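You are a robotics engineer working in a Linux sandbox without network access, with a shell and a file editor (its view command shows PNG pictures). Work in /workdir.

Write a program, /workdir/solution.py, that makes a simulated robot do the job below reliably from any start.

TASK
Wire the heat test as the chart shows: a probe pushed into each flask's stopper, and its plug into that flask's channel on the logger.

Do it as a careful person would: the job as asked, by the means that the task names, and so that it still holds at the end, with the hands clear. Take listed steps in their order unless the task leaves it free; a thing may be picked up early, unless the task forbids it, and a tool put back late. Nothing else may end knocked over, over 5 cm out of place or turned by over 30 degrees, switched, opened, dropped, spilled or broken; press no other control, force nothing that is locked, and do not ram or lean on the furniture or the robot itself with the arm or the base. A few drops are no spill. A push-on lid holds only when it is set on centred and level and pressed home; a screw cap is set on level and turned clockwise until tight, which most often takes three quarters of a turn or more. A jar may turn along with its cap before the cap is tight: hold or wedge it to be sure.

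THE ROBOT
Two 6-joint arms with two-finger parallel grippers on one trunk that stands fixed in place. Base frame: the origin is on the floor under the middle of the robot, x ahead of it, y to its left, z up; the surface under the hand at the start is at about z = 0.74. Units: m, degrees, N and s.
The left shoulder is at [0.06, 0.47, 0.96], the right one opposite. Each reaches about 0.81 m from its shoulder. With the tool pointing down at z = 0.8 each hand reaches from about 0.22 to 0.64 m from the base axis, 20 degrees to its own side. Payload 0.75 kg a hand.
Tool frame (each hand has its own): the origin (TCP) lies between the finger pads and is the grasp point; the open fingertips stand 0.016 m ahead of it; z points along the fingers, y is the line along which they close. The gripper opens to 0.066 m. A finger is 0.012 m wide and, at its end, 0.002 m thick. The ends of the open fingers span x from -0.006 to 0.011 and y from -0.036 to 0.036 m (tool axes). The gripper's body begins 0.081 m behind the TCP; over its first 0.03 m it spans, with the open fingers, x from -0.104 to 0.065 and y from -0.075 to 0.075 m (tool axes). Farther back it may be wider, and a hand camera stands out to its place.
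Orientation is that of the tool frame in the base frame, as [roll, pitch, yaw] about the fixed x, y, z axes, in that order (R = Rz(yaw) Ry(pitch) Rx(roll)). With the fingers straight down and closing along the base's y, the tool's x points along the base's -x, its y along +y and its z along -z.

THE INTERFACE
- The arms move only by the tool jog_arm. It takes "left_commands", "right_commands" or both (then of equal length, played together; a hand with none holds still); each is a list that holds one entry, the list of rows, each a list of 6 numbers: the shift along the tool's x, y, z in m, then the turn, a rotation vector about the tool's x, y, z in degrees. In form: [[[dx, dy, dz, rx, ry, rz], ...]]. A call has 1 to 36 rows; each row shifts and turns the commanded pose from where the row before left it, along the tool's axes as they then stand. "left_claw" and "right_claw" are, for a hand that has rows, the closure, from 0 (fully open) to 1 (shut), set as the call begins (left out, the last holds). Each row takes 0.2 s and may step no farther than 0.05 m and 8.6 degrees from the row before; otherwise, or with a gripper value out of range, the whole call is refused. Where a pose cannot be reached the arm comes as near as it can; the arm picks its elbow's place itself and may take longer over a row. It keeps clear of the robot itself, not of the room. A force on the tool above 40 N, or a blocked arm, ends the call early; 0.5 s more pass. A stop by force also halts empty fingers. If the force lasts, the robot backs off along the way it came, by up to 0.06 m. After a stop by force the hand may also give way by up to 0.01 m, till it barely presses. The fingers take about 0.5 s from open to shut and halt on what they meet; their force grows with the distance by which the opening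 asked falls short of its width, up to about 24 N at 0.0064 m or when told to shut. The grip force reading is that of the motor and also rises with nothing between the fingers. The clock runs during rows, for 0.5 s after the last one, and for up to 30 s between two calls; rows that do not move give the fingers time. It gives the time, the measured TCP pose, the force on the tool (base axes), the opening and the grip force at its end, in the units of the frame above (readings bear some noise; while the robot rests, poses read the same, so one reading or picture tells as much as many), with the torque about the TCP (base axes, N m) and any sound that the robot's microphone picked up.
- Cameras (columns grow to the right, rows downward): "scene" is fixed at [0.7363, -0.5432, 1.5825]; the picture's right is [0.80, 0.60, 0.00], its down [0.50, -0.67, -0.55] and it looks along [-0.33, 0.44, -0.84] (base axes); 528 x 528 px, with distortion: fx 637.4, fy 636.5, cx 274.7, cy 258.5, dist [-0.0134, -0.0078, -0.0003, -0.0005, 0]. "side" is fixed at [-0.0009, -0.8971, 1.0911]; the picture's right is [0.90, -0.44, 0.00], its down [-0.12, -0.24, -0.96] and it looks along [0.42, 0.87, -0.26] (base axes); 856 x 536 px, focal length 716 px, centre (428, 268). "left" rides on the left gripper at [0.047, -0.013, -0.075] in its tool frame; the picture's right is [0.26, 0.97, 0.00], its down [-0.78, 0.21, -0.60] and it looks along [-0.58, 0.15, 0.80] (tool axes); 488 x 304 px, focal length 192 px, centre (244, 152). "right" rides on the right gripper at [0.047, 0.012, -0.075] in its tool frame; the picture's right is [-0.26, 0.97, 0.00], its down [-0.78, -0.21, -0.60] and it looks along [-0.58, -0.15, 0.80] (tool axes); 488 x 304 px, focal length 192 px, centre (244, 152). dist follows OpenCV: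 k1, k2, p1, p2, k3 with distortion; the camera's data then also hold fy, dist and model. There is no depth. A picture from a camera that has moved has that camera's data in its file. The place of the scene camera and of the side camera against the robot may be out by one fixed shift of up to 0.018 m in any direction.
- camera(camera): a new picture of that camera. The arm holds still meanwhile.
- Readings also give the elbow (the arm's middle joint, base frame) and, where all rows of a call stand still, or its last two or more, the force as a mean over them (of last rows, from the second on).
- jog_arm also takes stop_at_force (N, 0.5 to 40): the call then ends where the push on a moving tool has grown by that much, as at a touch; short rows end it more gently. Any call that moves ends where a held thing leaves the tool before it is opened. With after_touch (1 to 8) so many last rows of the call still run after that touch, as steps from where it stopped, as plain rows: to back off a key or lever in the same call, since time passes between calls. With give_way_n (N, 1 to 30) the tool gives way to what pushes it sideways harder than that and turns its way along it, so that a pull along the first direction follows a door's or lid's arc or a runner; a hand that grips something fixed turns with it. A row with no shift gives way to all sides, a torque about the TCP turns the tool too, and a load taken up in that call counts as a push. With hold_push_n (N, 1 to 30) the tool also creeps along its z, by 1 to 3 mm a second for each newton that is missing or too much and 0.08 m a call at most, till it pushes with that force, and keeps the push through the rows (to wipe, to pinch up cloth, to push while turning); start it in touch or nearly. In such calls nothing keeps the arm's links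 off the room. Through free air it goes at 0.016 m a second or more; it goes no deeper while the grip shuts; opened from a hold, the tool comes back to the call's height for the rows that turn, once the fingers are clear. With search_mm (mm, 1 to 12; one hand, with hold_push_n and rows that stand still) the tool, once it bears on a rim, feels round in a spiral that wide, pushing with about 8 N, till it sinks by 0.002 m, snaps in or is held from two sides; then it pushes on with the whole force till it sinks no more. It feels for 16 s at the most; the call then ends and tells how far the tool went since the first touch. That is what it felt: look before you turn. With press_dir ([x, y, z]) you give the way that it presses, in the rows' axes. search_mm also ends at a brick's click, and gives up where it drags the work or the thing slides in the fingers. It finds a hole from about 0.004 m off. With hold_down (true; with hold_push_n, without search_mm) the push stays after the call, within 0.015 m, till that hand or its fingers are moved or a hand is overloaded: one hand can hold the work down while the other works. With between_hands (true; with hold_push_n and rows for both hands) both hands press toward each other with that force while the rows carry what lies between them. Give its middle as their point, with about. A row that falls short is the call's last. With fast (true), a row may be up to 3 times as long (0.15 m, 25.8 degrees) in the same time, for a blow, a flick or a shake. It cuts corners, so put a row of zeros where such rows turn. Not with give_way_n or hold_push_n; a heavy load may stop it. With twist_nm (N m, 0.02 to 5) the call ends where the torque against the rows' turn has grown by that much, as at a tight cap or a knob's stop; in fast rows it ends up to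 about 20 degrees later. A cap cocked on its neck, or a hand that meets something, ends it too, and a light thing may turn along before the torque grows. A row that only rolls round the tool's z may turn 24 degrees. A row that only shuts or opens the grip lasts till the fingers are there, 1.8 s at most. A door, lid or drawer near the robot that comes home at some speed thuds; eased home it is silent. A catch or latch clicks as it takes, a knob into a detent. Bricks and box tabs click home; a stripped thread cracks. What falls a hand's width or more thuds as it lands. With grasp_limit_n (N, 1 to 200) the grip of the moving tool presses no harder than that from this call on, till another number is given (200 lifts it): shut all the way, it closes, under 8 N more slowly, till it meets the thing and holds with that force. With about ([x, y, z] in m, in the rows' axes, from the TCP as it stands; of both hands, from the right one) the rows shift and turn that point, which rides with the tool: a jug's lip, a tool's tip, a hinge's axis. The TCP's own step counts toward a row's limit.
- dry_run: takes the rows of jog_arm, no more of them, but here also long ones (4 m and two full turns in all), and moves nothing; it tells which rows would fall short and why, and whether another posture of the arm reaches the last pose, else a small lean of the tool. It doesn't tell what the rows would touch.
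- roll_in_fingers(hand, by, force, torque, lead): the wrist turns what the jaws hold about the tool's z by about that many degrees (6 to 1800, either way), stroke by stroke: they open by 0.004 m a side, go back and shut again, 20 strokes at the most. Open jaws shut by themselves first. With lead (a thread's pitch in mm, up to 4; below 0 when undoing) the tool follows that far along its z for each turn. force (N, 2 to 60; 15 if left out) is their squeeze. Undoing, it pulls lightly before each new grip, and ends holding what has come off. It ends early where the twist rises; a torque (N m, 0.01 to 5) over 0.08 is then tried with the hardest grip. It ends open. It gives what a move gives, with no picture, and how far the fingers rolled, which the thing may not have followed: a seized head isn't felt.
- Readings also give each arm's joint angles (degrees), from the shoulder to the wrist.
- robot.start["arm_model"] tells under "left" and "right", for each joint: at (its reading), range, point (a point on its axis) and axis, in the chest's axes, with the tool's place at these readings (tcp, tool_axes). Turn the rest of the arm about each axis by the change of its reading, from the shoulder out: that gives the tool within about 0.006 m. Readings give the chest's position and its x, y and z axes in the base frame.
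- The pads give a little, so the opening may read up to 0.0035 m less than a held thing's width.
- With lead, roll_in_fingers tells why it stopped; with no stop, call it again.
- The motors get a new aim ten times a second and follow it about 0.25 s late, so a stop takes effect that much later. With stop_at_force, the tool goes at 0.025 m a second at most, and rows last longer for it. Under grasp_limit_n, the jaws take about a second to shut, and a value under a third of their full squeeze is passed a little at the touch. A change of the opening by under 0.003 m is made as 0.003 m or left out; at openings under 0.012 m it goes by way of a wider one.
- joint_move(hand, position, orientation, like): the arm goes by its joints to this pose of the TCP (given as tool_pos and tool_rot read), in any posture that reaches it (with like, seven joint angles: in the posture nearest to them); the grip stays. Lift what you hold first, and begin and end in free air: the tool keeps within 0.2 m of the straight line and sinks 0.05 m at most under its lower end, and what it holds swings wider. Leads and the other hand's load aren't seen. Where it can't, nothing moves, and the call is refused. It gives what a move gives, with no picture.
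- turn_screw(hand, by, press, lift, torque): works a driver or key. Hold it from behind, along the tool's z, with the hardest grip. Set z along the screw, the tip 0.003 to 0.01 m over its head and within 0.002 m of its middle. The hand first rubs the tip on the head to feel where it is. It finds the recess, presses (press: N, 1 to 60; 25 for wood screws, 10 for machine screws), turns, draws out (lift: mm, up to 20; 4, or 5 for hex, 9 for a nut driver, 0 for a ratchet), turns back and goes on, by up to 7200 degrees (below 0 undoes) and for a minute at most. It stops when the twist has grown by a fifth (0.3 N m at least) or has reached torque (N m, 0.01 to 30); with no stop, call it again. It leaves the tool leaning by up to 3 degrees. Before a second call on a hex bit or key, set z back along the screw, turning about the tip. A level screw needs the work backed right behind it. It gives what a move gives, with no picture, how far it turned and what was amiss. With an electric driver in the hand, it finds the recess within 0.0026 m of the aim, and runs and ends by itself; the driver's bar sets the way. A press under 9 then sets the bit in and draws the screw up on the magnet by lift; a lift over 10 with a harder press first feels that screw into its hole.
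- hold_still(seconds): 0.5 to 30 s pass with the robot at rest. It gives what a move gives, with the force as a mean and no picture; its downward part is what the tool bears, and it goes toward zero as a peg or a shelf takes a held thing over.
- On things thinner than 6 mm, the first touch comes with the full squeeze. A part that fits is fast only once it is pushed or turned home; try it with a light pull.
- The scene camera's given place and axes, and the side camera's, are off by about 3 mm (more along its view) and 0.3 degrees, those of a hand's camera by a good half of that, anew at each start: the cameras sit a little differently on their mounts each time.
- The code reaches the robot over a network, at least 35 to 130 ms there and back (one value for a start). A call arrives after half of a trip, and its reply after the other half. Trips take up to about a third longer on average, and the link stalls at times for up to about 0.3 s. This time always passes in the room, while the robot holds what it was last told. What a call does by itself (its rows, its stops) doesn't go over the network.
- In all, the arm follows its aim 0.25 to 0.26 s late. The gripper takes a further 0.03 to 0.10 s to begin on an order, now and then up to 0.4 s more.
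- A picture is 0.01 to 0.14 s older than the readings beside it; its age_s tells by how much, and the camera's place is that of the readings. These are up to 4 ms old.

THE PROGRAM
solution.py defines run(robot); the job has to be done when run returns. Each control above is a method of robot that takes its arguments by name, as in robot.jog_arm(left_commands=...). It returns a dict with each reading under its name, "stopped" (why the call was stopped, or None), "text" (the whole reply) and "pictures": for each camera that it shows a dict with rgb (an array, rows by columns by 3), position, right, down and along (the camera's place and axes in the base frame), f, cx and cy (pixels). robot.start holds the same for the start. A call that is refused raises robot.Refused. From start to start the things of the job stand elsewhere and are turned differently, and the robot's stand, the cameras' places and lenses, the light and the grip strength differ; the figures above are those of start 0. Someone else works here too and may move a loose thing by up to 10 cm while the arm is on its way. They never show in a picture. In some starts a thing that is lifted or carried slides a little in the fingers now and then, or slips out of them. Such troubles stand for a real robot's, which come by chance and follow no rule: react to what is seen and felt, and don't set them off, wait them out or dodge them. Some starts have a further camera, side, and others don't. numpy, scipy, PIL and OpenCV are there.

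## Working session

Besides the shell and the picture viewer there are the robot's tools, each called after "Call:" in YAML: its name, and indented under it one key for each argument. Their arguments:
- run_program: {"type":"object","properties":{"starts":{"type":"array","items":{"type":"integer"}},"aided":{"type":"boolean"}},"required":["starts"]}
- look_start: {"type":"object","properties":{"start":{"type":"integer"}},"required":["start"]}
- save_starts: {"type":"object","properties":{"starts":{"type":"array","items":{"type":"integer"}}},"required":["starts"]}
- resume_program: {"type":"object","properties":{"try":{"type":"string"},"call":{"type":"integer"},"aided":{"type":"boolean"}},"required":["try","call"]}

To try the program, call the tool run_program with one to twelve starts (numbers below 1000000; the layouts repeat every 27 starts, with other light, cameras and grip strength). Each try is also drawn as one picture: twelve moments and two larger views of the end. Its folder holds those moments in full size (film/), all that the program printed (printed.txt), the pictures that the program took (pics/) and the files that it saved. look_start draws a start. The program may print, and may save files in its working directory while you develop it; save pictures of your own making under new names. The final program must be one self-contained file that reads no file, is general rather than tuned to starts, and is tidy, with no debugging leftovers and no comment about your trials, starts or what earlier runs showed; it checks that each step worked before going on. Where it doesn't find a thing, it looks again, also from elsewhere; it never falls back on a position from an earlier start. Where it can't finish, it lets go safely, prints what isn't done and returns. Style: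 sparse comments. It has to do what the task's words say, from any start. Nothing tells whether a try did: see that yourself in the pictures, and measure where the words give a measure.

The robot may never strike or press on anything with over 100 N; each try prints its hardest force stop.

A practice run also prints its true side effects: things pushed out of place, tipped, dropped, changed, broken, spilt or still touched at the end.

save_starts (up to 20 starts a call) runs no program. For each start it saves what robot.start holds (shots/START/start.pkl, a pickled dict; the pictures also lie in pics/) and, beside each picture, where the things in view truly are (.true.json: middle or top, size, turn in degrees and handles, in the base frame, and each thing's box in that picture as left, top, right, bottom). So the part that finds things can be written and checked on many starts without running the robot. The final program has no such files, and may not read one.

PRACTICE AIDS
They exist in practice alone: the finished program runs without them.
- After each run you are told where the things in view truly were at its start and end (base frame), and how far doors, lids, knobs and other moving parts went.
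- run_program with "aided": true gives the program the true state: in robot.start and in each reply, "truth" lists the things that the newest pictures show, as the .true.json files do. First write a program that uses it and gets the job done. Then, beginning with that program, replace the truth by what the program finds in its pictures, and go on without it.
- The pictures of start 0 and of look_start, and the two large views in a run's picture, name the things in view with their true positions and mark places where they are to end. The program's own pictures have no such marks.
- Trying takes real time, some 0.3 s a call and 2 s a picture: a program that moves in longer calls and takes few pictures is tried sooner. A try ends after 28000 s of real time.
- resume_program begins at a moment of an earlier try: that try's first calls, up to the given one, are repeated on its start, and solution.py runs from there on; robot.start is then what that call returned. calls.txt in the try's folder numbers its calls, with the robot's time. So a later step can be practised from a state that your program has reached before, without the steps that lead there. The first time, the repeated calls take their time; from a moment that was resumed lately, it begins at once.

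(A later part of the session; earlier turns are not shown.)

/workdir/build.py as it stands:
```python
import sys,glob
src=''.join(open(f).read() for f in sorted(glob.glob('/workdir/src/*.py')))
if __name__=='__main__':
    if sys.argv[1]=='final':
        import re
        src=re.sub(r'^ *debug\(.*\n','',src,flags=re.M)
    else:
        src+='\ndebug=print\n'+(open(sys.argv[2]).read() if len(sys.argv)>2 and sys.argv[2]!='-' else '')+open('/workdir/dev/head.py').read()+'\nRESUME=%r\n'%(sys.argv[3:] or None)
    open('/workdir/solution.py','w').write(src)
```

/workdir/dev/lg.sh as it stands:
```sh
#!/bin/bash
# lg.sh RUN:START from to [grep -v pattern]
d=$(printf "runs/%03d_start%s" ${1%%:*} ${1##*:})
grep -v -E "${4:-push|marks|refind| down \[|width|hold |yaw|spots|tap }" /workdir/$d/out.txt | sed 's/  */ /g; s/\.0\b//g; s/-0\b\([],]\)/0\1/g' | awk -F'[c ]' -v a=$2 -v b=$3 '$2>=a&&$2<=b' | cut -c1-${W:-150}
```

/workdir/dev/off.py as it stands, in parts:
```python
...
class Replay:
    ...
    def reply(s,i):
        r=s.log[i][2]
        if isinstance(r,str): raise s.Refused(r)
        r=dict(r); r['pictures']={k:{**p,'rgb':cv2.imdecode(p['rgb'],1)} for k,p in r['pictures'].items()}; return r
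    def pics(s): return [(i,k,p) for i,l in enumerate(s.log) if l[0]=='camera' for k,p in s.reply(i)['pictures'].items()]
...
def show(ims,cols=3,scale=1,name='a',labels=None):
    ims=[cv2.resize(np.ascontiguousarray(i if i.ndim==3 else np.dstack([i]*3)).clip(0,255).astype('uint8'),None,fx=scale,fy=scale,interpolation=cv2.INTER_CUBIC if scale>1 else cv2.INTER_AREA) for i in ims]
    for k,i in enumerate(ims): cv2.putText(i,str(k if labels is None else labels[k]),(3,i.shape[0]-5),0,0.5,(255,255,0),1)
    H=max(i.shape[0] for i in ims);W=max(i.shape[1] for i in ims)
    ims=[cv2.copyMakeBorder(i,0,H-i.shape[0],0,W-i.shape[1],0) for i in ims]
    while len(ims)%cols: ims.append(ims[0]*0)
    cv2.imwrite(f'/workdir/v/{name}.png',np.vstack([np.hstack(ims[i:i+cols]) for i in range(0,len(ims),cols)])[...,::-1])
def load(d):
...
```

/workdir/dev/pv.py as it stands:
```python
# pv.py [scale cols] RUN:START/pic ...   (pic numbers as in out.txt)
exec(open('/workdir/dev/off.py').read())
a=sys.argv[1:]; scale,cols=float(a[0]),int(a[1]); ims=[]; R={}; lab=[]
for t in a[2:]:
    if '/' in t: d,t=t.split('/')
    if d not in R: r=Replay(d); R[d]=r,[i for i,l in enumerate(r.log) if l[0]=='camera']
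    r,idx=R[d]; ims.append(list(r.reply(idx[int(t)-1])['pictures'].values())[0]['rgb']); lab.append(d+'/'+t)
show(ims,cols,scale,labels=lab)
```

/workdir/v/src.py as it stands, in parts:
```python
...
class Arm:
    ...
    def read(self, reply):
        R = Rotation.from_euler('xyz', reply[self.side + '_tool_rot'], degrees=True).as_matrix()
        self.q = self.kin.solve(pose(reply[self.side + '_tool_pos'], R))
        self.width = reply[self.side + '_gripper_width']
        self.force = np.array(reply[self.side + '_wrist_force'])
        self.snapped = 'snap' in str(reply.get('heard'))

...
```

View /workdir/start0/pics/000_scene.png

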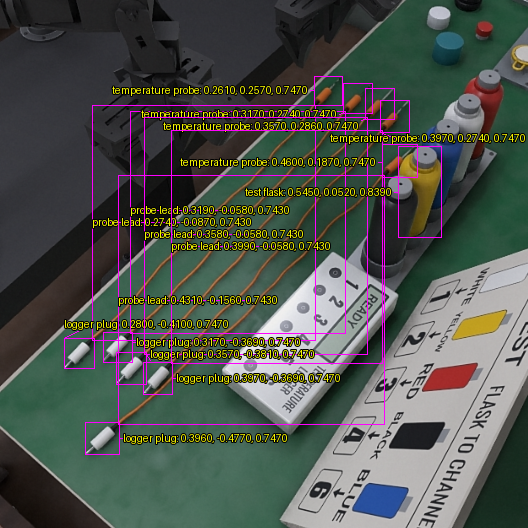

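```bash
cd /workdir && ls runs/020_start0 runs/020_start0/film; cat dev/t15.py; W=170 dev/lg.sh 20:0 56 330 'push|marks|tap |spots'
```

```text
runs/020_start0:
calls.txt
film
film.png
out.txt
pics
printed.txt
rec.pkl
solution.py

runs/020_start0/film:
00_0s.png
01_24s.png
02_59s.png
03_111s.png
04_141s.png
05_202s.png
06_250s.png
07_346s.png
08_427s.png
09_533s.png
10_736s.png
11_809s.png
exec(open('/workdir/dev/off.py').read())
debug=lambda *a:None
def tr(frame,event,arg):
    if frame.f_code.co_name!='fit_part': return None
    def loc(frame,event,arg):
        if event=='return':
            l=frame.f_locals; print('  line',frame.f_lineno,l['centre'][:2].round(3),len(l['points']),{k:np.round(l[k],2).tolist() for k in('fit','body','ground','boots') if k in l}, 'OK' if arg else '')
        return loc
    return loc
for t in sys.argv[1:]:
    d,k,x,y=t.split('/'); r,arms,shots=loadcal(d); s=shots[int(k)-1]; kind=PROBE if s.arm.side=='left' else PLUG
    tz=np.median(find_sockets(shots[:26], np.array([0.52, -0.08, 0.74 + LOGGER_HEIGHT]), (0.17, 0.42))[:,2])-0.05
    print(t); sys.settrace(tr); ps=find_parts(s,kind,np.r_[float(x),float(y),tz+RADIUS],0.012); sys.settrace(None); print(ps)
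[c56 p26] calibration 7947 3351 0.22660736710987686 
[c56 p26] [[-0.3854 0.2127 0.0362 -0.006 -1.3984 0.5045 -0.0157 -0.0917 -0.0407 -0.9919 -0.9277 0.6781 0.0176 -0.1063 -0.0529]
[c56 p26] socket row 0.491538
[c56 p26] holes [0.175, 0.165, 0.164, 0.158, 0.152, 0.064, 0.052, 0.045]
[c56 p26] chart [0.93 0.93 0.87 0.88 0.97] 0.21 0.34
[c56 p26] table 0.7392929647784916 wiring [[0, 1, 2, 3, 5], [3, 1, 4, 0, 2]] [[[0.264, 0.235], [0.32, 0.252], [0.46, 0.164], [0.4, 0.253], [0.36, 0.265]], [[0.313, -0.374
[c58 p27] scan probe 1 looks; {0: [0, 0], 1: [0, 0], 2: [0, -1], 3: [0, -2], 4: [0, -2]} 5
[c60 p28] scan plug 1 looks; {0: [-1, 2], 1: [-1, 2], 2: [0, -1], 3: [-1, 1], 4: [0, -1]} 5
[c60 p28] plans 4 6
[c60 p28] == grasp plug 4 [ 0.3909 -0.4823] [-0.11 -0.99] [41. 0. 0.]
[c63 p29] refind [-0. 0.8 0. ] 0.3 2.1
[c65 p30] refind [0.1 0.3 0. ] -0.1 2.5
[c68 p30] down [ 0.7 -0.1 0.3]
[c69 p30] width 0.013
[c73 p31] scan probe 1 looks; {0: [0, 0], 1: [0, 0], 2: [-1, -31], 3: [0, 0], 4: [0, 0]} 5
[c73 p31] partner {4: 2}
[c75 p32] hold [-1.7 0.4 0.4] [ 0.4 -1. ] 2
[c75 p32] yaw 0 slack [28.] gap [0.01]
[c83 p35] hold [-0.4 0.3 -0.2] [ 1.2 -0.6] 0.7
[c94 p36] mouth [-3.4 -0.1 1.4] shift 0.3
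[c102 p36] aim [-0.2 0.3 0. ] at [ 0.3 -0. -2.5]
[c116 p37] seat True 0.3
[c118 p38] scan probe 1 looks; {0: [0, 0], 1: [0, 0], 2: [11, -17], 3: [0, 0], 4: [0, 0]} 5
[c120 p39] scan plug 1 looks; {0: [-1, -1], 1: [-1, -1], 2: [-1, -3], 3: [-1, -1]} 4
[c120 p39] plans 9 6
[c120 p39] == grasp plug 3 [ 0.3921 -0.3736] [-0.02 -1. ] [38. 0. 0.]
[c123 p40] refind [0.9 0.5 0. ] -0 1.9
[c125 p41] refind [ 0. -0.2 0. ] -0.2 2.2
[c129 p41] down [ 0. -0.5 0.6]
[c130 p41] width 0.0127
[c134 p42] scan probe 1 looks; {0: [-1, 0], 1: [0, 0], 2: [0, 0], 3: [1, -32], 4: [0, 0]} 5
[c134 p42] partner {4: 2, 3: 3}
[c136 p43] hold [-2.5 0.5 -0.1] [1.3 0.1] 0.6
[c136 p43] yaw 0 slack [29.] gap [0.0082]
[c144 p46] hold [-0.2 0. -0.2] [ 0.4 -1. ] 0.5
[c154 p47] mouth [-4. 0. 1.5] shift 0.8
[c161 p47] aim [-0.2 0.3 0. ] at [ 0.6 0.6 -2.1]
[c175 p48] seat True 0.5
[c177 p49] scan probe 1 looks; {0: [0, 0], 1: [0, 0], 2: [5, 2], 3: [14, -8], 4: [0, 0]} 5
[c179 p50] scan plug 1 looks; {0: [1, 0], 1: [1, 0], 2: [1, 0]} 3
[c179 p50] plans 4 6
[c179 p50] == grasp plug 1 [ 0.3525 -0.3855] [-0.03 -1. ] [41. 0. 0.]
[c182 p51] refind [0.2 0.8 0. ] 0.1 1.9
[c184 p52] refind [ 0.1 -0.4 0. ] -0 2.3
[c187 p52] down [-0.1 -0.2 -0.3]
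[c188 p52] width 0.0128
[c192 p53] scan probe 1 looks; {0: [0, 0], 1: [0, 0], 2: [0, 0], 3: [0, 0], 4: [2, -29]} 5
[c192 p53] partner {4: 2, 3: 3, 1: 4}
[c194 p54] hold [-2. 0.5 0.1] [ 2.1 -0.1] 0.6
[c194 p54] yaw 0 slack [25.] gap [0.0085]
[c201 p57] hold [0.2 0.2 0.2] [ 3.5 -0.4] 0.7
[c214 p58] mouth [-0.7 0.7 0.1] shift 0.8
[c224 p58] aim [-0.2 0.3 0. ] at [ 0.4 -1.2 -2.1]
[c238 p59] seat True 0.5
[c240 p60] scan probe 1 looks; {0: [0, 0], 1: [0, 0], 2: [2, 1], 3: [0, 0], 4: [1, -6]} 5
[c242 p61] scan plug 1 looks; {0: [0, 0], 2: [0, 0]} 2
[c242 p61] plans 4 6
[c242 p61] == grasp plug 0 [ 0.3126 -0.3731] [-0.02 -1. ] [41. 0. 0.]
[c245 p62] refind [0.1 0.2 0. ] 0.9 2.1
[c247 p63] refind [0.1 0.2 0. ] -0.1 2.4
[c251 p63] down [ 0.7 -0.1 0.6]
[c252 p63] width 0.0128
[c256 p64] scan probe 1 looks; {0: [0, 0], 1: [1, -32], 2: [0, 0], 3: [0, 0], 4: [0, -1]} 5
[c256 p64] partner {4: 2, 3: 3, 1: 4, 0: 1}
[c258 p65] hold [-1.3 0.4 0.1] [ 2.2 -0.5] 0.7
[c258 p65] yaw 0 slack [23.] gap [0.0072]
[c265 p68] hold [-0.4 0.3 0. ] [ 3.1 -0.2] 0.7
[c276 p69] mouth [-2.3 -0.2 0.4] shift 0.5
[c287 p69] aim [-0.3 0.3 0. ] at [ 0.1 -0.1 -3. ]
[c300 p70] seat True 0.3
[c302 p71] scan plug 1 looks; {2: [1, 2]} 1
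[c302 p71] plans 4 6
[c302 p71] == grasp plug 2 [ 0.276 -0.4127] [-0.01 -1. ] [41. 0. 0.]
[c305 p72] refind [-0.3 -0.5 0. ] 1.4 2.1
[c307 p73] refind [0.2 0.1 0. ] -0.4 2.3
[c309 p73] down [1.2 0.7 0.7]
[c310 p73] width 0.013
[c311 p73] partner {4: 2, 3: 3, 1: 4, 0: 1, 2: 0}
[c313 p74] hold [-0.6 0.2 0.2] [ 2.2 -1.1] 1.1
[c313 p74] yaw -10 slack [25.] gap [0.0125]
[c320 p77] hold [-0.4 0.2 0.1] [ 1.7 -0.7] 0.5
```

```bash
cd /workdir && W=150 dev/lg.sh 20:20 56 900 'push|marks|tap |spots|refind| down |width|chamfer|plans' | head -120
```

```text
[c56 p26] calibration 3552 1762 0.1828120493255324 
[c56 p26] [[ 0.3963 0.0622 -0.1782 -2.3789 -2.0442 -3.1962 -0.0262 0.106 0.1177 -1.8158 0.2711 1.8994 0.0367 -0.0177 0.0131]
[c56 p26] socket row 0.47293448
[c56 p26] holes [0.157, 0.156, 0.156, 0.152, 0.147, 0.043, 0.034, 0.03]
[c56 p26] chart [0.96 0.98 0.97 0.97 0.95] 0.15 0.3
[c56 p26] table 0.7405673654074157 wiring [[0, 1, 2, 3, 5], [3, 1, 4, 0, 2]] [[[0.312, 0.297], [0.367, 0.178], [0.384, 0.301], [0.511, 0.244], [0.536,
[c58 p27] scan probe 1 looks; {0: [-1, 0], 1: [-1, 0], 2: [-1, -1], 3: [0, 0], 4: [0, 0]} 5
[c60 p28] scan plug 1 looks; {0: [1, 1], 1: [-1, -3], 2: [0, -1], 3: [0, 2], 4: [0, -1]} 5
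[c60 p28] == grasp plug 4 [ 0.499 -0.5002] [-0.07 -1. ] [41. 0. 0.]
[c63 p29] Trying again with the plug for socket 1: a plug is not where it was.
[c66 p30] scan probe 1 looks; {0: [0, 0], 1: [0, 0], 2: [0, 0], 3: [0, 0], 4: [0, 0]} 5
[c69 p31] scan plug 1 looks; {0: [-1, 1], 1: [0, 3], 2: [0, 2], 3: [0, 1], 4: [1, 2]} 5
[c69 p31] == grasp plug 4 [ 0.4996 -0.4979] [-0.06 -1. ] [41. 0. 0.]
[c83 p34] scan probe 1 looks; {0: [0, 0], 1: [0, 0], 2: [0, 0], 3: [0, 0], 4: [0, -31]} 5
[c83 p34] partner {4: 4}
[c85 p35] hold [-0.7 0.8 -0.1] [1.1 0.5] 0.6
[c85 p35] yaw 0 slack [24.] gap [0.0125]
[c93 p38] hold [-0.2 0.3 0.1] [ 1.8 -0.7] 0.7
[c106 p39] mouth [-1.2 0.9 0.8] shift 0.3
[c115 p39] aim [-0.2 0.3 0. ] at [-0.6 -0.8 -3.7]
[c130 p40] seat True -0.3
[c134 p42] scan probe 2 looks; {0: [0, 0], 1: [0, 0], 2: [0, 0], 3: [1, -1], 4: [9, -83]} 5
[c136 p43] scan plug 1 looks; {0: [1, -2], 1: [0, -5], 2: [0, -3], 3: [0, -3]} 4
[c136 p43] == grasp plug 2 [ 0.4889 -0.4027] [-0.05 -1. ] [38. 0. 0.]
[c151 p47] scan probe 2 looks; {0: [1, 1], 1: [1, 0], 2: [0, 1], 3: [1, -33], 4: [0, -1]} 5
[c151 p47] partner {4: 4, 2: 3}
[c153 p48] hold [-0.6 0.9 -0.5] [-0.5 0.5] 1.2
[c153 p48] yaw 0 slack [21.] gap [0.0069]
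[c161 p51] hold [0. 0.2 0. ] [ 2.4 -1. ] 0.9
[c171 p52] mouth [-1.8 0.3 0.7] shift 0.5
[c179 p52] aim [-0.2 0.3 0. ] at [ 0.3 -0.4 -2.3]
[c193 p53] seat True -0.3
[c195 p54] scan probe 1 looks; {0: [0, -1], 1: [1, -1], 2: [1, -1], 3: [10, -6], 4: [-3, 12]} 5
[c197 p55] scan plug 1 looks; {0: [0, 0], 1: [0, 2], 3: [0, 2]} 3
[c197 p55] == grasp plug 3 [ 0.413 -0.3433] [ 0.05 -1. ] [41. 0. 0.]
[c209 p58] scan probe 1 looks; {0: [0, 0], 1: [0, 0], 2: [3, -29], 3: [0, 0], 4: [0, 0]} 5
[c209 p58] partner {4: 4, 2: 3, 3: 2}
[c211 p59] hold [-1.7 1. -0.5] [-0.3 0.4] 1.4
[c211 p59] yaw 60 slack [26.] gap [0.0117]
[c219 p62] hold [-0. 0.3 -0.1] [ 4.6 -0.9] 2
[c229 p63] mouth [-3.5 1.6 1.5] shift 0.5
[c239 p63] aim [-0.3 -0.1 0. ] at [-0.6 2. 1.4]
[c250 p63] aim [-0.2 -0.8 0. ] at [ 1. -1.6 -3.6]
[c268 p64] seat True 2
[c270 p65] scan probe 1 looks; {0: [0, 0], 1: [0, 0], 2: [9, -29], 3: [1, 0], 4: [0, 0]} 5
[c272 p66] scan plug 1 looks; {0: [0, 1], 1: [0, 3]} 2
[c272 p66] == grasp plug 1 [ 0.3658 -0.4431] [ 0.01 -1. ] [41. 0. 0.]
[c275 p67] Trying again with the plug for socket 4: a plug is not where it was.
[c280 p69] scan probe 2 looks; {0: [-1, 1], 1: [0, 0], 2: [0, 0], 3: [0, 0], 4: [0, 0]} 5
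[c283 p70] scan plug 1 looks; {0: [-1, 0], 1: [-1, -1]} 2
[c283 p70] == grasp plug 1 [ 0.365 -0.4441] [-0. -1.] [41. 0. 0.]
[c299 p74] scan probe 2 looks; {0: [0, 0], 1: [1, -31], 2: [0, 0], 3: [0, 0], 4: [0, 0]} 5
[c299 p74] partner {4: 4, 2: 3, 3: 2, 1: 1}
[c301 p75] hold [-1.3 0.8 -0.5] [-0.8 -0.3] 1.4
[c301 p75] yaw 55 slack [24.] gap [0.0124]
[c309 p78] hold [-0.2 0.4 -0.2] [ 2.1 -0.5] 0.9
[c319 p79] mouth [-3.5 1.5 1.4] shift 0
[c327 p79] aim [-0.3 -0.1 0. ] at [0.5 1.1 0.4]
[c338 p79] aim [-0.6 -0.8 0. ] at [ 0.2 -1.9 -3.3]
[c351 p80] seat True -0.3
[c353 p81] scan plug 1 looks; {0: [1, 0]} 1
[c353 p81] == grasp plug 0 [ 0.3144 -0.3476] [-0.02 -1. ] [41. 0. 0.]
[c356 p82] Trying again with the plug for socket 6: a plug is not where it was.
[c360 p83] scan plug 1 looks; {0: [0, 0]} 1
[c360 p83] == grasp plug 0 [ 0.3142 -0.3473] [-0.01 -1. ] [41. 0. 0.]
[c369 p85] partner {4: 4, 2: 3, 3: 2, 1: 1, 0: 0}
[c371 p86] hold [-0.6 0.7 -0.2] [ 2.1 -0.7] 1.7
[c371 p86] yaw -20 slack [26.] gap [0.0127]
[c378 p89] hold [-0.2 0.3 -0.3] [ 1.7 -1. ] 1.3
[c390 p90] mouth [-2.4 1. 1. ] shift 0.3
[c398 p90] aim [-0.2 0.1 0. ] at [ 0.6 -0.2 -2.2]
[c416 p91] seat True -0.3
[c423 p94] scan probe 3 looks; {0: [14, -132], 1: [-4, 16], 2: [-1, 0], 3: [1, 0], 4: [0, 1]} 5
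[c423 p94] == grasp probe 1 [0.3646 0.1621] [-0.13 0.99] [41. 0. 0.]
[c436 p97] hold [ 1.1 -0.1 -0.3] [ 1.4 -0.3] 0.3
[c436 p97] yaw -40 slack [14.] gap [0.0143]
[c443 p100] hold [-0.3 -0.2 -0.3] [0.8 0.3] 0.2
[c454 p101] mouth [ 3.5 1. -3.1] shift 0.5
[c461 p101] aim [-1.2 -0.1 0. ] at [-1.8 -0.8 -4.9]
[c483 p102] seat True 0.8
[c485 p103] scan probe 1 looks; {0: [-1, 0], 2: [0, 0], 3: [0, 0], 4: [-1, 0]} 4
[c485 p103] == grasp probe 3 [0.5236 0.2054] [0.03 1. ] [ 41. 15. -15.]
[c488 p104] Trying again with the probe for socket 2: a probe is not where it was.
[c492 p105] scan probe 1 looks; {0: [0, 0], 2: [0, 0], 3: [0, 0], 4: [0, 0]} 4
[c492 p105] == grasp probe 3 [0.5235 0.2053] [0.03 1. ] [ 41. 15. -15.]
[c495 p106] Trying again with the probe for socket 2: a probe is not where it was.
[c499 p107] scan probe 1 looks; {0: [0, 0], 2: [0, 0], 3: [0, 0], 4: [0, 0]} 4
[c499 p107] == grasp probe 3 [0.5234 0.2053] [0.03 1. ] [ 41. 15. -15.]
[c502 p108] Trying again with the probe for socket 2: a probe is not where it was.
[c506 p109] scan probe 1 looks; {0: [0, 0], 2: [0, 0], 3: [0, 0], 4: [0, 0]} 4
[c506 p109] == grasp probe 3 [0.5232 0.2054] [0.02 1. ] [ 41. 15. -15.]
[c509 p110] Trying again with the probe for socket 2: a probe is not where it was.
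[c513 p111] scan probe 1 looks; {0: [0, 0], 2: [0, 0], 3: [0, 0], 4: [0, 0]} 4
[c513 p111] == grasp probe 3 [0.523 0.205] [0.03 1. ] [ 41. 15. -15.]
[c516 p112] Trying again with the probe for socket 2: a probe is not where it was.
[c520 p113] scan probe 1 looks; {0: [0, 0], 2: [0, 0], 3: [0, 0], 4: [0, 0]} 4
[c520 p113] == grasp probe 3 [0.5228 0.2051] [0.03 1. ] [ 41. 15. -15.]
[c523 p114] Trying again with the probe for socket 2: a probe is not where it was.
[c527 p115] scan probe 1 looks; {0: [1, 0], 2: [1, 0], 3: [1, 0], 4: [1, 0]} 4
[c527 p115] == grasp probe 3 [0.5236 0.2052] [0.03 1. ] [ 41. 15. -15.]
[c530 p116] Trying again with the probe for socket 2: a probe is not where it was.
[c534 p117] scan probe 1 looks; {0: [-1, 0], 2: [-1, 0], 3: [-1, 0], 4: [-1, -1]} 4
[c534 p117] == grasp probe 3 [0.5226 0.205 ] [0.03 1. ] [ 41. 15. -15.]
[c537 p118] Trying again with the probe for socket 2: a probe is not where it was.
[c541 p119] scan probe 1 looks; {0: [1, 0], 2: [1, 0], 3: [1, 0], 4: [1, 0]} 4
[c541 p119] == grasp probe 0 [0.3231 0.1649] [-0.41 0.91] [41. 0. 0.]
[c554 p122] hold [-2.7 -0.5 1.6] [-16.3 0.3] 21.8
[c554 p122] yaw -25 slack [23.] gap [0.0112]
[c561 p125] hold [ 0.6 -0.8 0.8] [5.9 0.2] 2.7
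[c569 p126] mouth [ 0.3 0.1 -0.1] shift -1
[c579 p126] aim [-1.2 0.3 0. ] at [-0.5 0.1 -0.1]
[c594 p126] aim [-2. 0.2 0. ] at [-1.7 0.3 -0.6]
[c609 p126] aim [-1.1 -1.1 0. ] at [ 0.8 -1.2 -1.1]
[c626 p126] aim [-1. 1.5 0. ] at [-2.6 0.4 -0.7]
[c635 p126] aim [-1.9 -1.2 0. ] at [-1.5 -3. 4.2]
[c651 p126] aim [0. 1.1 0. ] at [ 4.9 1.2 -4.2]
[c668 p126] Trying again with the probe for socket 6: the left arm was stopped (it fell short).
[c691 p136] Trying again with the probe for socket 6: the left arm was stopped (it fell short).
[c741 p160] scan probe 24 looks; {0: None, 2: [0, 0], 3: [0, 0], 4: [0, 0]} 3
[c741 p160] Trying again with the probe for socket 6: a probe was not found.
```

```bash
cd /workdir && W=150 dev/lg.sh 20:10 56 900 'push|marks|tap |spots|refind| down |width|chamfer|plans|hold|aim|mouth|scan' | head -60
```

```text
[c56 p26] calibration 6564 3113 0.14824243313943478 
[c56 p26] [[ 0.8031 0.1656 0.1283 -1.009 2.2644 5.513 0.1341 0.0273 0.0494 0.2016 -0.0298 0.6804 -0.0127 0.0065 0.0284]
[c56 p26] socket row 0.48125035
[c56 p26] holes [0.183, 0.178, 0.178, 0.177, 0.169, 0.092, 0.078, 0.072]
[c56 p26] chart [0.98 0.97 0.97 0.96 0.98] 0.19 0.33
[c56 p26] table 0.7392376069805968 wiring [[0, 1, 2, 3, 5], [3, 1, 4, 0, 2]] [[[0.241, 0.316], [0.201, 0.349], [0.297, 0.447], [0.337, 0.425], [0.382,
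[c60 p28] == grasp plug 2 [ 0.4354 -0.3111] [ 0.06 -1. ] [41. 0. 0.]
[c72 p31] partner {2: 4}
[c74 p32] yaw 25 slack [19.] gap [0.0121]
[c119 p37] seat True 0.3
[c125 p40] == grasp plug 0 [ 0.3228 -0.1983] [-0.02 -1. ] [41. 0. 0.]
[c139 p43] partner {2: 4, 0: 3}
[c141 p44] yaw 15 slack [22.] gap [0.0101]
[c184 p49] seat True 0.3
[c188 p51] == grasp plug 3 [ 0.2789 -0.2028] [-0.06 -1. ] [41. 0. 0.]
[c200 p54] partner {2: 4, 0: 3, 3: 2}
[c202 p55] yaw 10 slack [26.] gap [0.0096]
[c255 p60] seat True 0
[c259 p62] == grasp plug 1 [ 0.2586 -0.3101] [ 0.01 -1. ] [41. 0. -8.]
[c271 p65] partner {2: 4, 0: 3, 3: 2, 1: 0}
[c273 p66] yaw 10 slack [25.] gap [0.0088]
[c312 p71] seat True 0.5
[c314 p72] == grasp plug 4 [ 0.2066 -0.3017] [-0. -1.] [20. 28. 0.]
[c317 p73] Trying again with the plug for socket 6: a plug is not where it was.
[c321 p74] == grasp plug 4 [ 0.2062 -0.2988] [-0. -1.] [20. 28. 0.]
[c324 p75] Trying again with the plug for socket 6: a plug is not where it was.
[c328 p76] == grasp plug 4 [ 0.2062 -0.2991] [ 0. -1.] [20. 28. 0.]
[c331 p77] Trying again with the plug for socket 6: a plug is not where it was.
[c335 p78] == grasp plug 4 [ 0.2063 -0.2991] [ 0. -1.] [20. 28. 0.]
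[c338 p79] Trying again with the plug for socket 6: a plug is not where it was.
[c342 p80] == grasp plug 4 [ 0.2062 -0.2991] [ 0. -1.] [20. 28. 0.]
[c345 p81] Trying again with the plug for socket 6: a plug is not where it was.
[c349 p82] == grasp plug 4 [ 0.2064 -0.299 ] [ 0. -1.] [20. 28. 0.]
[c352 p83] Trying again with the plug for socket 6: a plug is not where it was.
[c355 p83] Trying again with the plug for socket 6: no free way for the right hand.
[c356 p83] Trying again with the plug for socket 6: no free way for the right hand.
[c357 p83] Traceback (most recent call last):
[c357 p83] 
```

```bash
cd /workdir && cat dev/t18.py; python3 dev/t18.py 2>&1 | cut -c1-330 | head -30; python3 - <<'E'
import pickle
s,log=pickle.load(open('/workdir/runs/020_start20/rec.pkl','rb'))
for i in (667,690): print(i, log[i][2]['stopped'], log[i][2]['text'][:900])
E
```

```text
exec(open('/workdir/dev/off.py').read())
import collections,re
C=collections.Counter()
for d in sorted(glob.glob('/workdir/runs/*/rec.pkl')):
    try: st,log=pickle.load(open(d,'rb'))
    except Exception: continue
    for n,kw,r in log:
        if isinstance(r,str): C['REFUSED '+re.sub(r'[\d.]+','#',r)[:200]]+=1; continue
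        if r.get('stopped'): C['STOP '+re.sub(r'[\d.]+','#',str(r['stopped']))[:250]]+=1
        for l in r['text'].split('\n'):
            if not re.match(r'(clock|left_|right_|chest|(left|right) joints allow)',l): C[re.sub(r'[\d.]+','#',l)[:250]]+=1
for k,v in C.most_common(25): print(v,k)
1206 taken
36 heard: snap
2 STOP stopped in row # (right hand): it sank and bears again, or is held from two sides; the commanded pose is now the measured one
2 the right tool went since the first touch: [-#, -#, -#]
2 stopped in row # (right hand): it sank and bears again, or is held from two sides; the commanded pose is now the measured one
1 heard: thud
667 None clock: 826.4
left_tool_pos: [0.5948, 0.1268, 0.9511]
left_tool_rot: [175.5, 36.2, 149.5]
left_wrist_force: [-3.9, 6.0, 30.5]
left_ft_torque: [-0.11, -0.26, -0.05]
left_gripper_width: 0.0125
left_grasp_force: 33.1
left_joint angles: [34.9, 36.0, 0.0, 64.8, -10.2, 43.9, 10.9]
left_elbow: [0.2441, 0.342, 1.1679]
right_tool_pos: [0.299, -0.4213, 1.0824]
right_tool_rot: [-179.7, 1.6, -179.5]
right_wrist_force: [0.1, 0.2, 0.4]
right_ft_torque: [0.02, 0.02, 0.0]
right_gripper_width: 0.0657
right_grasp_force: 0.0
right_joint angles: [12.0, -22.6, 0.0, 108.3, -0.6, 92.9, 11.4]
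right_elbow: [0.001, -0.4829, 1.2598]
left joints allow a turn about the tool's z of: [180.0, -160.0]
chest position: [-0.0005, 0.0, 0.96]
chest axes: [[1.0, 0.0, 0.0007], [0.0, 1.0, 0.0], [-0.0007, 0.0, 1.0]]
690 None clock: 886.0
left_tool_pos: [0.5269, 0.1698, 0.9745]
left_tool_rot: [174.4, -30.5, -91.6]
left_wrist_force: [9.4, -4.5, 0.8]
left_ft_torque: [0.13, 0.11, -0.09]
left_gripper_width: 0.066
left_grasp_force: 0.1
left_joint angles: [22.2, 37.2, 0.0, 56.1, 30.9, 82.2, 106.0]
left_elbow: [0.2718, 0.3829, 1.163]
right_tool_pos: [0.299, -0.4213, 1.0824]
right_tool_rot: [-179.7, 1.6, -179.5]
right_wrist_force: [-0.6, -0.6, 0.0]
right_ft_torque: [-0.01, 0.02, 0.02]
right_gripper_width: 0.0657
right_grasp_force: 0.2
right_joint angles: [12.0, -22.6, 0.0, 108.3, -0.6, 92.9, 11.4]
right_elbow: [0.001, -0.4829, 1.2598]
left joints allow a turn about the tool's z of: [280.0, -60.0]
chest position: [-0.0001, -0.0001, 0.9601]
chest axes: [[1.0, 0.0, 0.0], [0.0, 1.0, 0.0], [0.0, 0.0, 1.0]]
```

```bash
cd /workdir && W=170 dev/lg.sh 20:20 541 692 'XXX' | head -70
```

```text
[c541 p119] scan probe 1 looks; {0: [1, 0], 2: [1, 0], 3: [1, 0], 4: [1, 0]} 4
[c541 p119] plans 4 7
[c541 p119] == grasp probe 0 [0.3231 0.1649] [-0.41 0.91] [41. 0. 0.]
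[c544 p120] refind [-0.4 0.4 0. ] 0.2 2.5
[c546 p121] refind [ 0.1 -0.3 0. ] 0.2 3.1
[c550 p121] down [-0.5 0.7 -1.3]
[c551 p121] width 0.0135
[c554 p122] marks [[-36.5, 0.25], [2.25, 0.25], [32.25, -2.25]] 4.5
[c554 p122] hold [-2.7 -0.5 1.6] [-16.3 0.3] 21.8
[c554 p122] yaw -25 slack [23.] gap [0.0112]
[c561 p125] marks [[-34.75, -1.25], [7, -1.25], [67.5, 5]] 0.5
[c561 p125] hold [ 0.6 -0.8 0.8] [5.9 0.2] 2.7
[c561 p125] spots [[-1.8, -2.9], [-0.8, 0.1], [-0.9, 0]]
[c566 p125] tap [ 0.1 0.5 -0.1] [-6.1 5. 5.5]
[c569 p126] mouth [ 0.3 0.1 -0.1] shift -1
[c579 p126] tap [ 0.8 -0.1 -0.1] [-0.5 1.1 7. ]
[c579 p126] aim [-1.2 0.3 0. ] at [-0.5 0.1 -0.1]
[c594 p126] tap [ 0.3 0.1 -0.6] [ 7. -5.3 6.1]
[c594 p126] aim [-2. 0.2 0. ] at [-1.7 0.3 -0.6]
[c606 p126] tap [ 1.1 0.1 -0.7] [ 3.2 -2.3 6.6]
[c607 p126] chamfer [-0.3 -1.3 -0.6]
[c608 p126] chamfer [ 0.2 -1.1 -0.7]
[c609 p126] chamfer [ 0.8 -1.2 -1.1]
[c609 p126] aim [-1.1 -1.1 0. ] at [ 0.8 -1.2 -1.1]
[c623 p126] tap [ 0.2 -0.7 -0.7] [ 3.4 -2.7 3.5]
[c624 p126] chamfer [-0.9 0.7 -0.9]
[c625 p126] chamfer [-1.7 0.5 -0.9]
[c626 p126] chamfer [-2.6 0.4 -0.7]
[c626 p126] aim [-1. 1.5 0. ] at [-2.6 0.4 -0.7]
[c635 p126] tap [ 0.5 -1.8 4.2] [ 0.6 -1.8 2.1]
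[c635 p126] aim [-1.9 -1.2 0. ] at [-1.5 -3. 4.2]
[c648 p126] tap [ 1.7 -0.1 -1.1] [-0.2 1.1 5.8]
[c649 p126] chamfer [ 2.6 0.9 -1.3]
[c650 p126] chamfer [ 3.6 0.7 -1.6]
[c651 p126] chamfer [ 4.9 1.2 -4.2]
[c651 p126] aim [0. 1.1 0. ] at [ 4.9 1.2 -4.2]
[c652 p126] push [ 5.4 0.4 -4.3] [ 5. -3.4 3. ] 6 [ 0.1 -0.4 -0.3] False
[c653 p126] push [ 4.5 0.1 -4.4] [ 8.1 -4.9 5.9] 9 [-0.2 -0.2 -0.1] False
[c654 p126] push [ 3. 0.5 -4.6] [ 6.9 -4.9 8. ] 11 [ 0.2 -0.4 -0.2] False
[c655 p126] push [ 2.4 0. -4.8] [ 7.4 -3.9 11. ] 14 [-0.3 -0.1 -0.1] False
[c656 p126] push [ 2. 0.1 -4.8] [ 2.6 -1.8 11.3] 17 [-0.1 -0.1 0. ] False
[c657 p126] push [ 1.8 0.8 -5. ] [ 1.6 -1.3 12.4] 20 [ 0.2 -0.4 -0.1] False
[c658 p126] push [ 1.8 0.7 -6. ] [ 4.8 0.2 18.3] 22 [-0.4 0. 0.4] False
[c659 p126] push [ -7.6 8. -46.4] [-1.6 0.1 1.6] 0 [ 3.4 2.8 -0.5] False
[c660 p126] push [ -1.7 6.1 -46.9] [ 6.4 -4.3 2.4] 2 [ 0.1 -0.4 -0.2] False
[c661 p126] push [ 0.8 4.2 -46.1] [-6.6 5.8 3. ] 6 [ 0.1 -0.3 0.1] False
[c662 p126] push [ 1.7 3.5 -46. ] [-9.2 7.7 8. ] 9 [ 0.3 0.1 -0.1] False
[c663 p126] push [ 1.7 3.4 -46. ] [ 4.1 -2. 9.1] 12 [ 0.1 -0. -0.2] False
[c664 p126] push [ 1.6 4.4 -46.1] [-0.2 0.2 9. ] 15 [ 0.4 -0.4 -0.2] False
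[c665 p126] push [ 0.7 5.7 -46.3] [-0.3 2.3 21.8] 18 [ 0.4 -0.1 -0.1] False
[c666 p126] push [ 1. 4.2 -46.4] [-6.2 6.2 20.1] 21 [-0.2 0.1 0.3] False
[c667 p126] push [ 2.1 9.3 -46.4] [-2.7 1.9 24.4] 24 [ 1.1 -0.8 -0.4] False
[c668 p126] Trying again with the probe for socket 6: the left arm was stopped (it fell short).
[c691 p136] Trying again with the probe for socket 6: the left arm was stopped (it fell short).
```

```bash
cd /workdir && for r in 019_start15 020_start0 020_start10 020_start20; do echo $r; grep -E "marks|hold " runs/$r/out.txt | sed 's/  */ /g; s/\[c[0-9]* //; s/marks//; s/\.0\b//g' | paste - - | awk 'NR%2==0' | sed 's/p[0-9]*\] hold//' | cut -c1-150; done
```

```text
019_start15
p38]  [[-30.75, -0.25], [1.75, -0.25], [13.5, -0.5]] 15.6	 [-0.3 -0. 0.1] [ 0.5 -0.8] 0.2
p50]  [[-30.5, 0], [1.75, 0], [13.75, -0.25]] 15.6	 [-0.2 0.1 -0.1] [ 1.1 -0.6] 0.3
p61]  [[-30.5, 0.25], [1.75, 0.25], [13.5, -0.25]] 15.4	 [-0.3 0.1 -0.1] [ 0.8 -0.7] 0.4
p77]  [[-30.5, 0], [2, 0], [13.75, 0]] 15.9	 [-0.1 0.2 0.1] [ 0.6 -0.3] 0.2
p87]  [[-30.25, 0.5], [1.5, 0.5], [13.75, -0.25]] 15.8	 [-0.3 0.2 -0.4] [ 1.9 -0.7] 1.1
p96]  [[-37, 0], [1.75, 0], [49.75, 0.5]] 5.1	 [-0.4 -0.2 -0.1] [0.5 0.6] 0.2
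p105]  [[-37, 0], [1.75, 0], [49.5, 0.25]] 9.2	 [-0.3 -0.2 -0.1] [0.2 0.4] 0.1
p114]  [[-36.75, 0], [1.5, 0], [49.5, 0.25]] 7.3	 [-0.3 -0.2 -0.5] [0.5 0.4] 0.4
p123]  [[-37, -0.25], [1.75, -0.25], [49.75, 0.75]] 7	 [-0.3 -0.2 -0.1] [0.5 0.8] 0.3
p132]  [[-36.75, 0], [1.75, 0], [49.75, 0.5]] 6.9	 [-0.2 -0.2 -0.2] [0.5 0.6] 0.2
020_start0
p35]  [[-30.5, 0.75], [1.5, 0.75], [13.5, 0]] 11.8	 [-0.4 0.3 -0.2] [ 1.2 -0.6] 0.7
p46]  [[-30.75, 0.25], [1.25, 0.25], [13.5, -0.5]] 8.6	 [-0.2 0. -0.2] [ 0.4 -1. ] 0.5
p57]  [[-30.5, 0.25], [2, 0.25], [14.75, -0.25]] 14.7	 [0.2 0.2 0.2] [ 3.5 -0.4] 0.7
p68]  [[-31, 0.25], [1.25, 0.25], [14, 0]] 15.4	 [-0.4 0.3 0. ] [ 3.1 -0.2] 0.7
p77]  [[-30.75, 0.5], [1.75, 0.5], [13.75, -0.25]] 15	 [-0.4 0.2 0.1] [ 1.7 -0.7] 0.5
p86]  [[-36.75, 0], [1.75, 0], [49.75, 0.25]] 7	 [-0.2 -0.2 -0.3] [0.5 0.4] 0.2
p95]  [[-36.75, -0.25], [2, -0.25], [49.5, 0.5]] 8.2	 [-0.1 -0.3 -0.1] [0. 0.7] 0.3
p104]  [[-36.25, -0.5], [1.75, -0.5], [51.25, 0.75]] 6.3	 [ 0.1 -0.3 -0.7] [2.1 0.7] 1.2
p113]  [[-36.5, -0.25], [2, -0.25], [50, 0.5]] 6.3	 [-0.1 -0.3 -0.3] [0.6 0.6] 0.4
p122]  [[-36.75, -0.5], [1.75, -0.5], [50, 0.5]] 6.8	 [-0.2 -0.4 -0.3] [0.8 0.7] 0.5
020_start10
p35]  [[-30.25, -0.25], [2, -0.25], [13.75, -0.25]] 16.9	 [-0.3 0. -0.1] [ 1.4 -0.4] 0.2
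p47]  [[-30.5, -0.25], [1.75, -0.25], [13.75, -0.25]] 14.8	 [-0.3 0. -0.1] [ 1.5 -0.4] 0.3
p58]  [[-30.25, -0.25], [2, -0.25], [13.75, -0.25]] 14.1	 [-0.2 0. -0.1] [ 1.1 -0.5] 0.2
p69]  [[-29.75, -0.5], [2.75, -0.5], [14.5, -0.25]] 15.6	 [0.1 0. 0.1] [ 2.3 -0.3] 0.3
020_start20
p38]  [[-30.5, 0.75], [2, 0.75], [14, -0.25]] 20.8	 [-0.2 0.3 0.1] [ 1.8 -0.7] 0.7
p51]  [[-30.5, 0.75], [1.75, 0.75], [14.25, -0.5]] 20.2	 [0. 0.2 0. ] [ 2.4 -1. ] 0.9
p62]  [[-30.5, 1], [1.5, 1], [14.75, -0.5]] 6.3	 [-0. 0.3 -0.1] [ 4.6 -0.9] 2
p78]  [[-30.25, 1], [1.75, 1], [14, 0]] 16	 [-0.2 0.4 -0.2] [ 2.1 -0.5] 0.9
p89]  [[-30.5, 1.25], [1.25, 1.25], [13.75, -0.25]] 18.6	 [-0.2 0.3 -0.3] [ 1.7 -1. ] 1.3
p100]  [[-36.75, 0.25], [1.75, 0.25], [50, 0.25]] 8.4	 [-0.3 -0.2 -0.3] [0.8 0.3] 0.2
p125]  [[-34.75, -1.25], [7, -1.25], [67.5, 5]] 0.5	 [ 0.6 -0.8 0.8] [5.9 0.2] 2.7
p283]  [[-36.5, 0], [1.75, 0], [50, 1]] 8.1	 [-0.1 -0.1 -0.5] [0.8 1. ] 0.6
```

```bash
cd /workdir && W=170 dev/lg.sh 20:20 250 269 'XXX'; W=170 dev/lg.sh 20:20 338 352 'XXX';  W=170 dev/lg.sh 20:20 398 417 'XXX'; cat runs/020_start20/printed.txt | tail -5 | cut -c1-300; python3 dev/pv.py 1 3 20:20/63 64 80
```

```text
[c250 p63] tap [ 1.1 -0.8 -3.6] [-9.3 -2.7 7.7]
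[c250 p63] aim [-0.2 -0.8 0. ] at [ 1. -1.6 -3.6]
[c251 p63] push [ 1.1 -0.9 -7.3] [-4.8 -1.4 4.6] 2 [-0.2 -0.2 0.4] False
[c252 p63] push [ 1.7 -0.9 -8.2] [-8.3 -5.5 11.5] 4 [ 0.2 -0. 0. ] False
[c253 p63] push [ 1.6 -1. -8.5] [-1.6 -1.2 8.3] 6 [0.2 0. 0. ] False
[c254 p63] push [ 1.4 -1.1 -8.7] [0.4 0.5 8.6] 9 [-0. -0. 0.3] False
[c255 p63] push [ 1.5 -0.9 -9.3] [-2.5 -1.9 13.2] 11 [ 0.2 -0.1 -0.1] False
[c256 p63] push [ 1.5 -0.9 -9.8] [-4.2 -0.5 15.8] 14 [ 0.2 -0.1 -0.1] False
[c257 p63] push [ 1.6 -0.6 -10.2] [-8.4 -4.7 19.3] 16 [ 0. -0.2 0.1] False
[c258 p63] push [ 1.4 -1.1 -11.8] [-0.7 -0.2 17.9] 17 [-0.1 -0.2 0.3] False
[c259 p63] push [ 1.6 -0.9 -12.3] [-1.8 0.8 21. ] 20 [-0.2 -0.5 0.5] False
[c260 p63] push [ 1.5 -0.9 -12.5] [-3.6 -1.5 23. ] 22 [-0.1 -0.4 0.4] False
[c261 p63] push [ 1.4 -0.9 -12.7] [ 0.3 0.2 28. ] 25 [-0.1 -0.3 0.1] False
[c262 p63] push [ 1.7 -0.8 -13. ] [-8.9 -1.3 27.9] 28 [-0.4 -0.4 0.6] True
[c268 p64] seat True 2
[c338 p79] tap [ 0.8 -1.1 -3.3] [-4.8 0.4 5.6]
[c338 p79] aim [-0.6 -0.8 0. ] at [ 0.2 -1.9 -3.3]
[c339 p79] push [ 1.2 -1.4 -4. ] [-4.3 -1.6 7.9] 5 [ 0.4 -0.1 0.1] False
[c340 p79] push [ 1. -1.3 -7. ] [-1.9 -0.2 3.9] 5 [-0.2 -0.1 0.4] False
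[c341 p79] push [ 1.3 -1.1 -8.7] [-5.1 -2.4 11.2] 6 [ 0.2 -0.1 0.1] False
[c342 p79] push [ 1.6 -1. -9. ] [-5.8 -3.5 11.3] 8 [ 0.4 -0.1 0.1] False
[c343 p79] push [ 1.8 -1.2 -9.5] [-3.5 -2.7 13.3] 11 [ 0.3 -0.3 0.1] False
[c344 p79] push [ 1.4 -1.1 -13.6] [-3.7 -1. 12.1] 9 [-0.3 0.1 0.4] True
[c345 p79] push [ 1.8 -0.9 -13.9] [-7.5 -3.4 18.4] 11 [ 0.2 -0.6 0.5] False
[c351 p80] seat True -0.3
[c398 p90] tap [ 0.8 -0.3 -2.2] [-10.8 -2.4 7.2]
[c398 p90] aim [-0.2 0.1 0. ] at [ 0.6 -0.2 -2.2]
[c399 p90] push [ 0.9 -0.1 -2.2] [-6.3 -3.6 8.6] 6 [ 0.1 -0.3 -0.2] False
[c400 p90] push [ 0.4 0.1 -4.1] [ 1. -1. 4.8] 7 [ 0.5 0.1 -0.3] False
[c401 p90] push [ 0.5 0.2 -6.7] [5.6 1.4 4.3] 7 [ 0.4 -0.1 -0.3] False
[c402 p90] push [ 0.6 0.1 -7.2] [ 1.2 -2.1 8.9] 9 [ 0.2 -0.2 -0.3] False
[c403 p90] push [ 0.6 0.3 -7.5] [-1.1 -0.8 9.4] 12 [ 0.3 -0.1 -0.4] False
[c404 p90] push [ 0.7 0.2 -8.2] [ 3. -0.7 12.4] 14 [ 0.2 -0.1 -0.1] False
[c405 p90] push [ 0.8 0.2 -8.3] [ 6.2 1.9 12.3] 17 [ 0.4 -0.4 -0.2] False
[c406 p90] push [ 0.8 0.1 -9.7] [-4.8 -2.1 16.6] 18 [ 0.3 -0. -0.5] False
[c407 p90] push [ 0.8 0.1 -10.1] [ 3.7 -0.6 20.4] 21 [ 0.5 -0.1 -0.4] False
[c408 p90] push [ 0.7 0.2 -10.1] [ 1.7 0.6 18.8] 24 [ 0.1 -0.1 -0.1] False
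[c409 p90] push [ 0.8 0.2 -10.2] [-0.1 -3.3 21.6] 26 [ 0.2 0. -0.4] False
[c410 p90] push [ 0.3 0.5 -14. ] [16.3 4.4 20.2] 25 [ 0.3 0.4 -0.4] True
[c416 p91] seat True -0.3
[c963 p258] Trying again with the probe for socket 1: a probe is not where it was.
[c977 p263] Trying again with the probe for socket 1: a probe is not where it was.
[c991 p268] Trying again with the probe for socket 1: a probe is not where it was.
[c1005 p273] Trying again with the probe for socket 1: a probe is not where it was.
[c1079 p285] Not done: the probe for socket 2, the probe for socket 6, the probe for socket 1.
```

View /workdir/v/a.png

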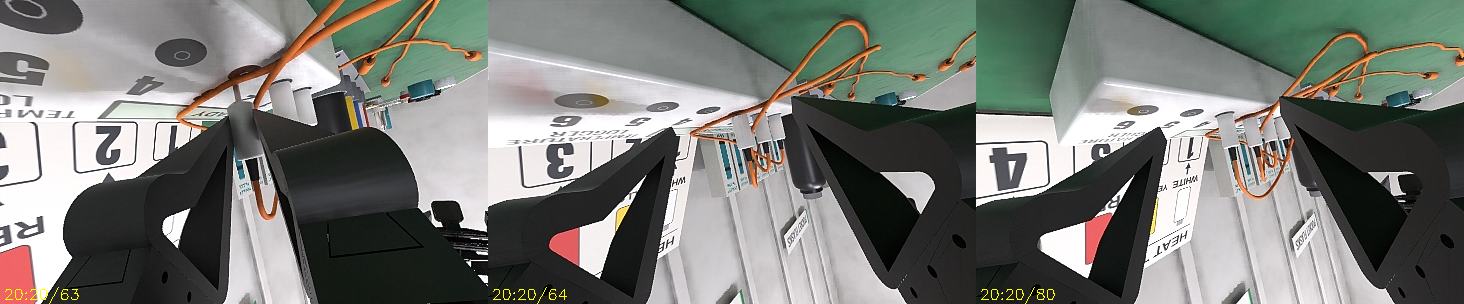

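```bash
cd /workdir && python3 - <<'E'
exec(open('/workdir/dev/off.py').read())
r=Replay('20:20'); idx=[i for i,l in enumerate(r.log) if l[0]=='camera']
ims=[list(r.reply(idx[k-1])['pictures'].values())[0]['rgb'][0:230,140:440][::-1,::-1] for k in (53,60,62,63,64,91)]
show(ims,3,1.7,labels=[53,60,62,63,64,91])
E
```

```text
(no output)
```

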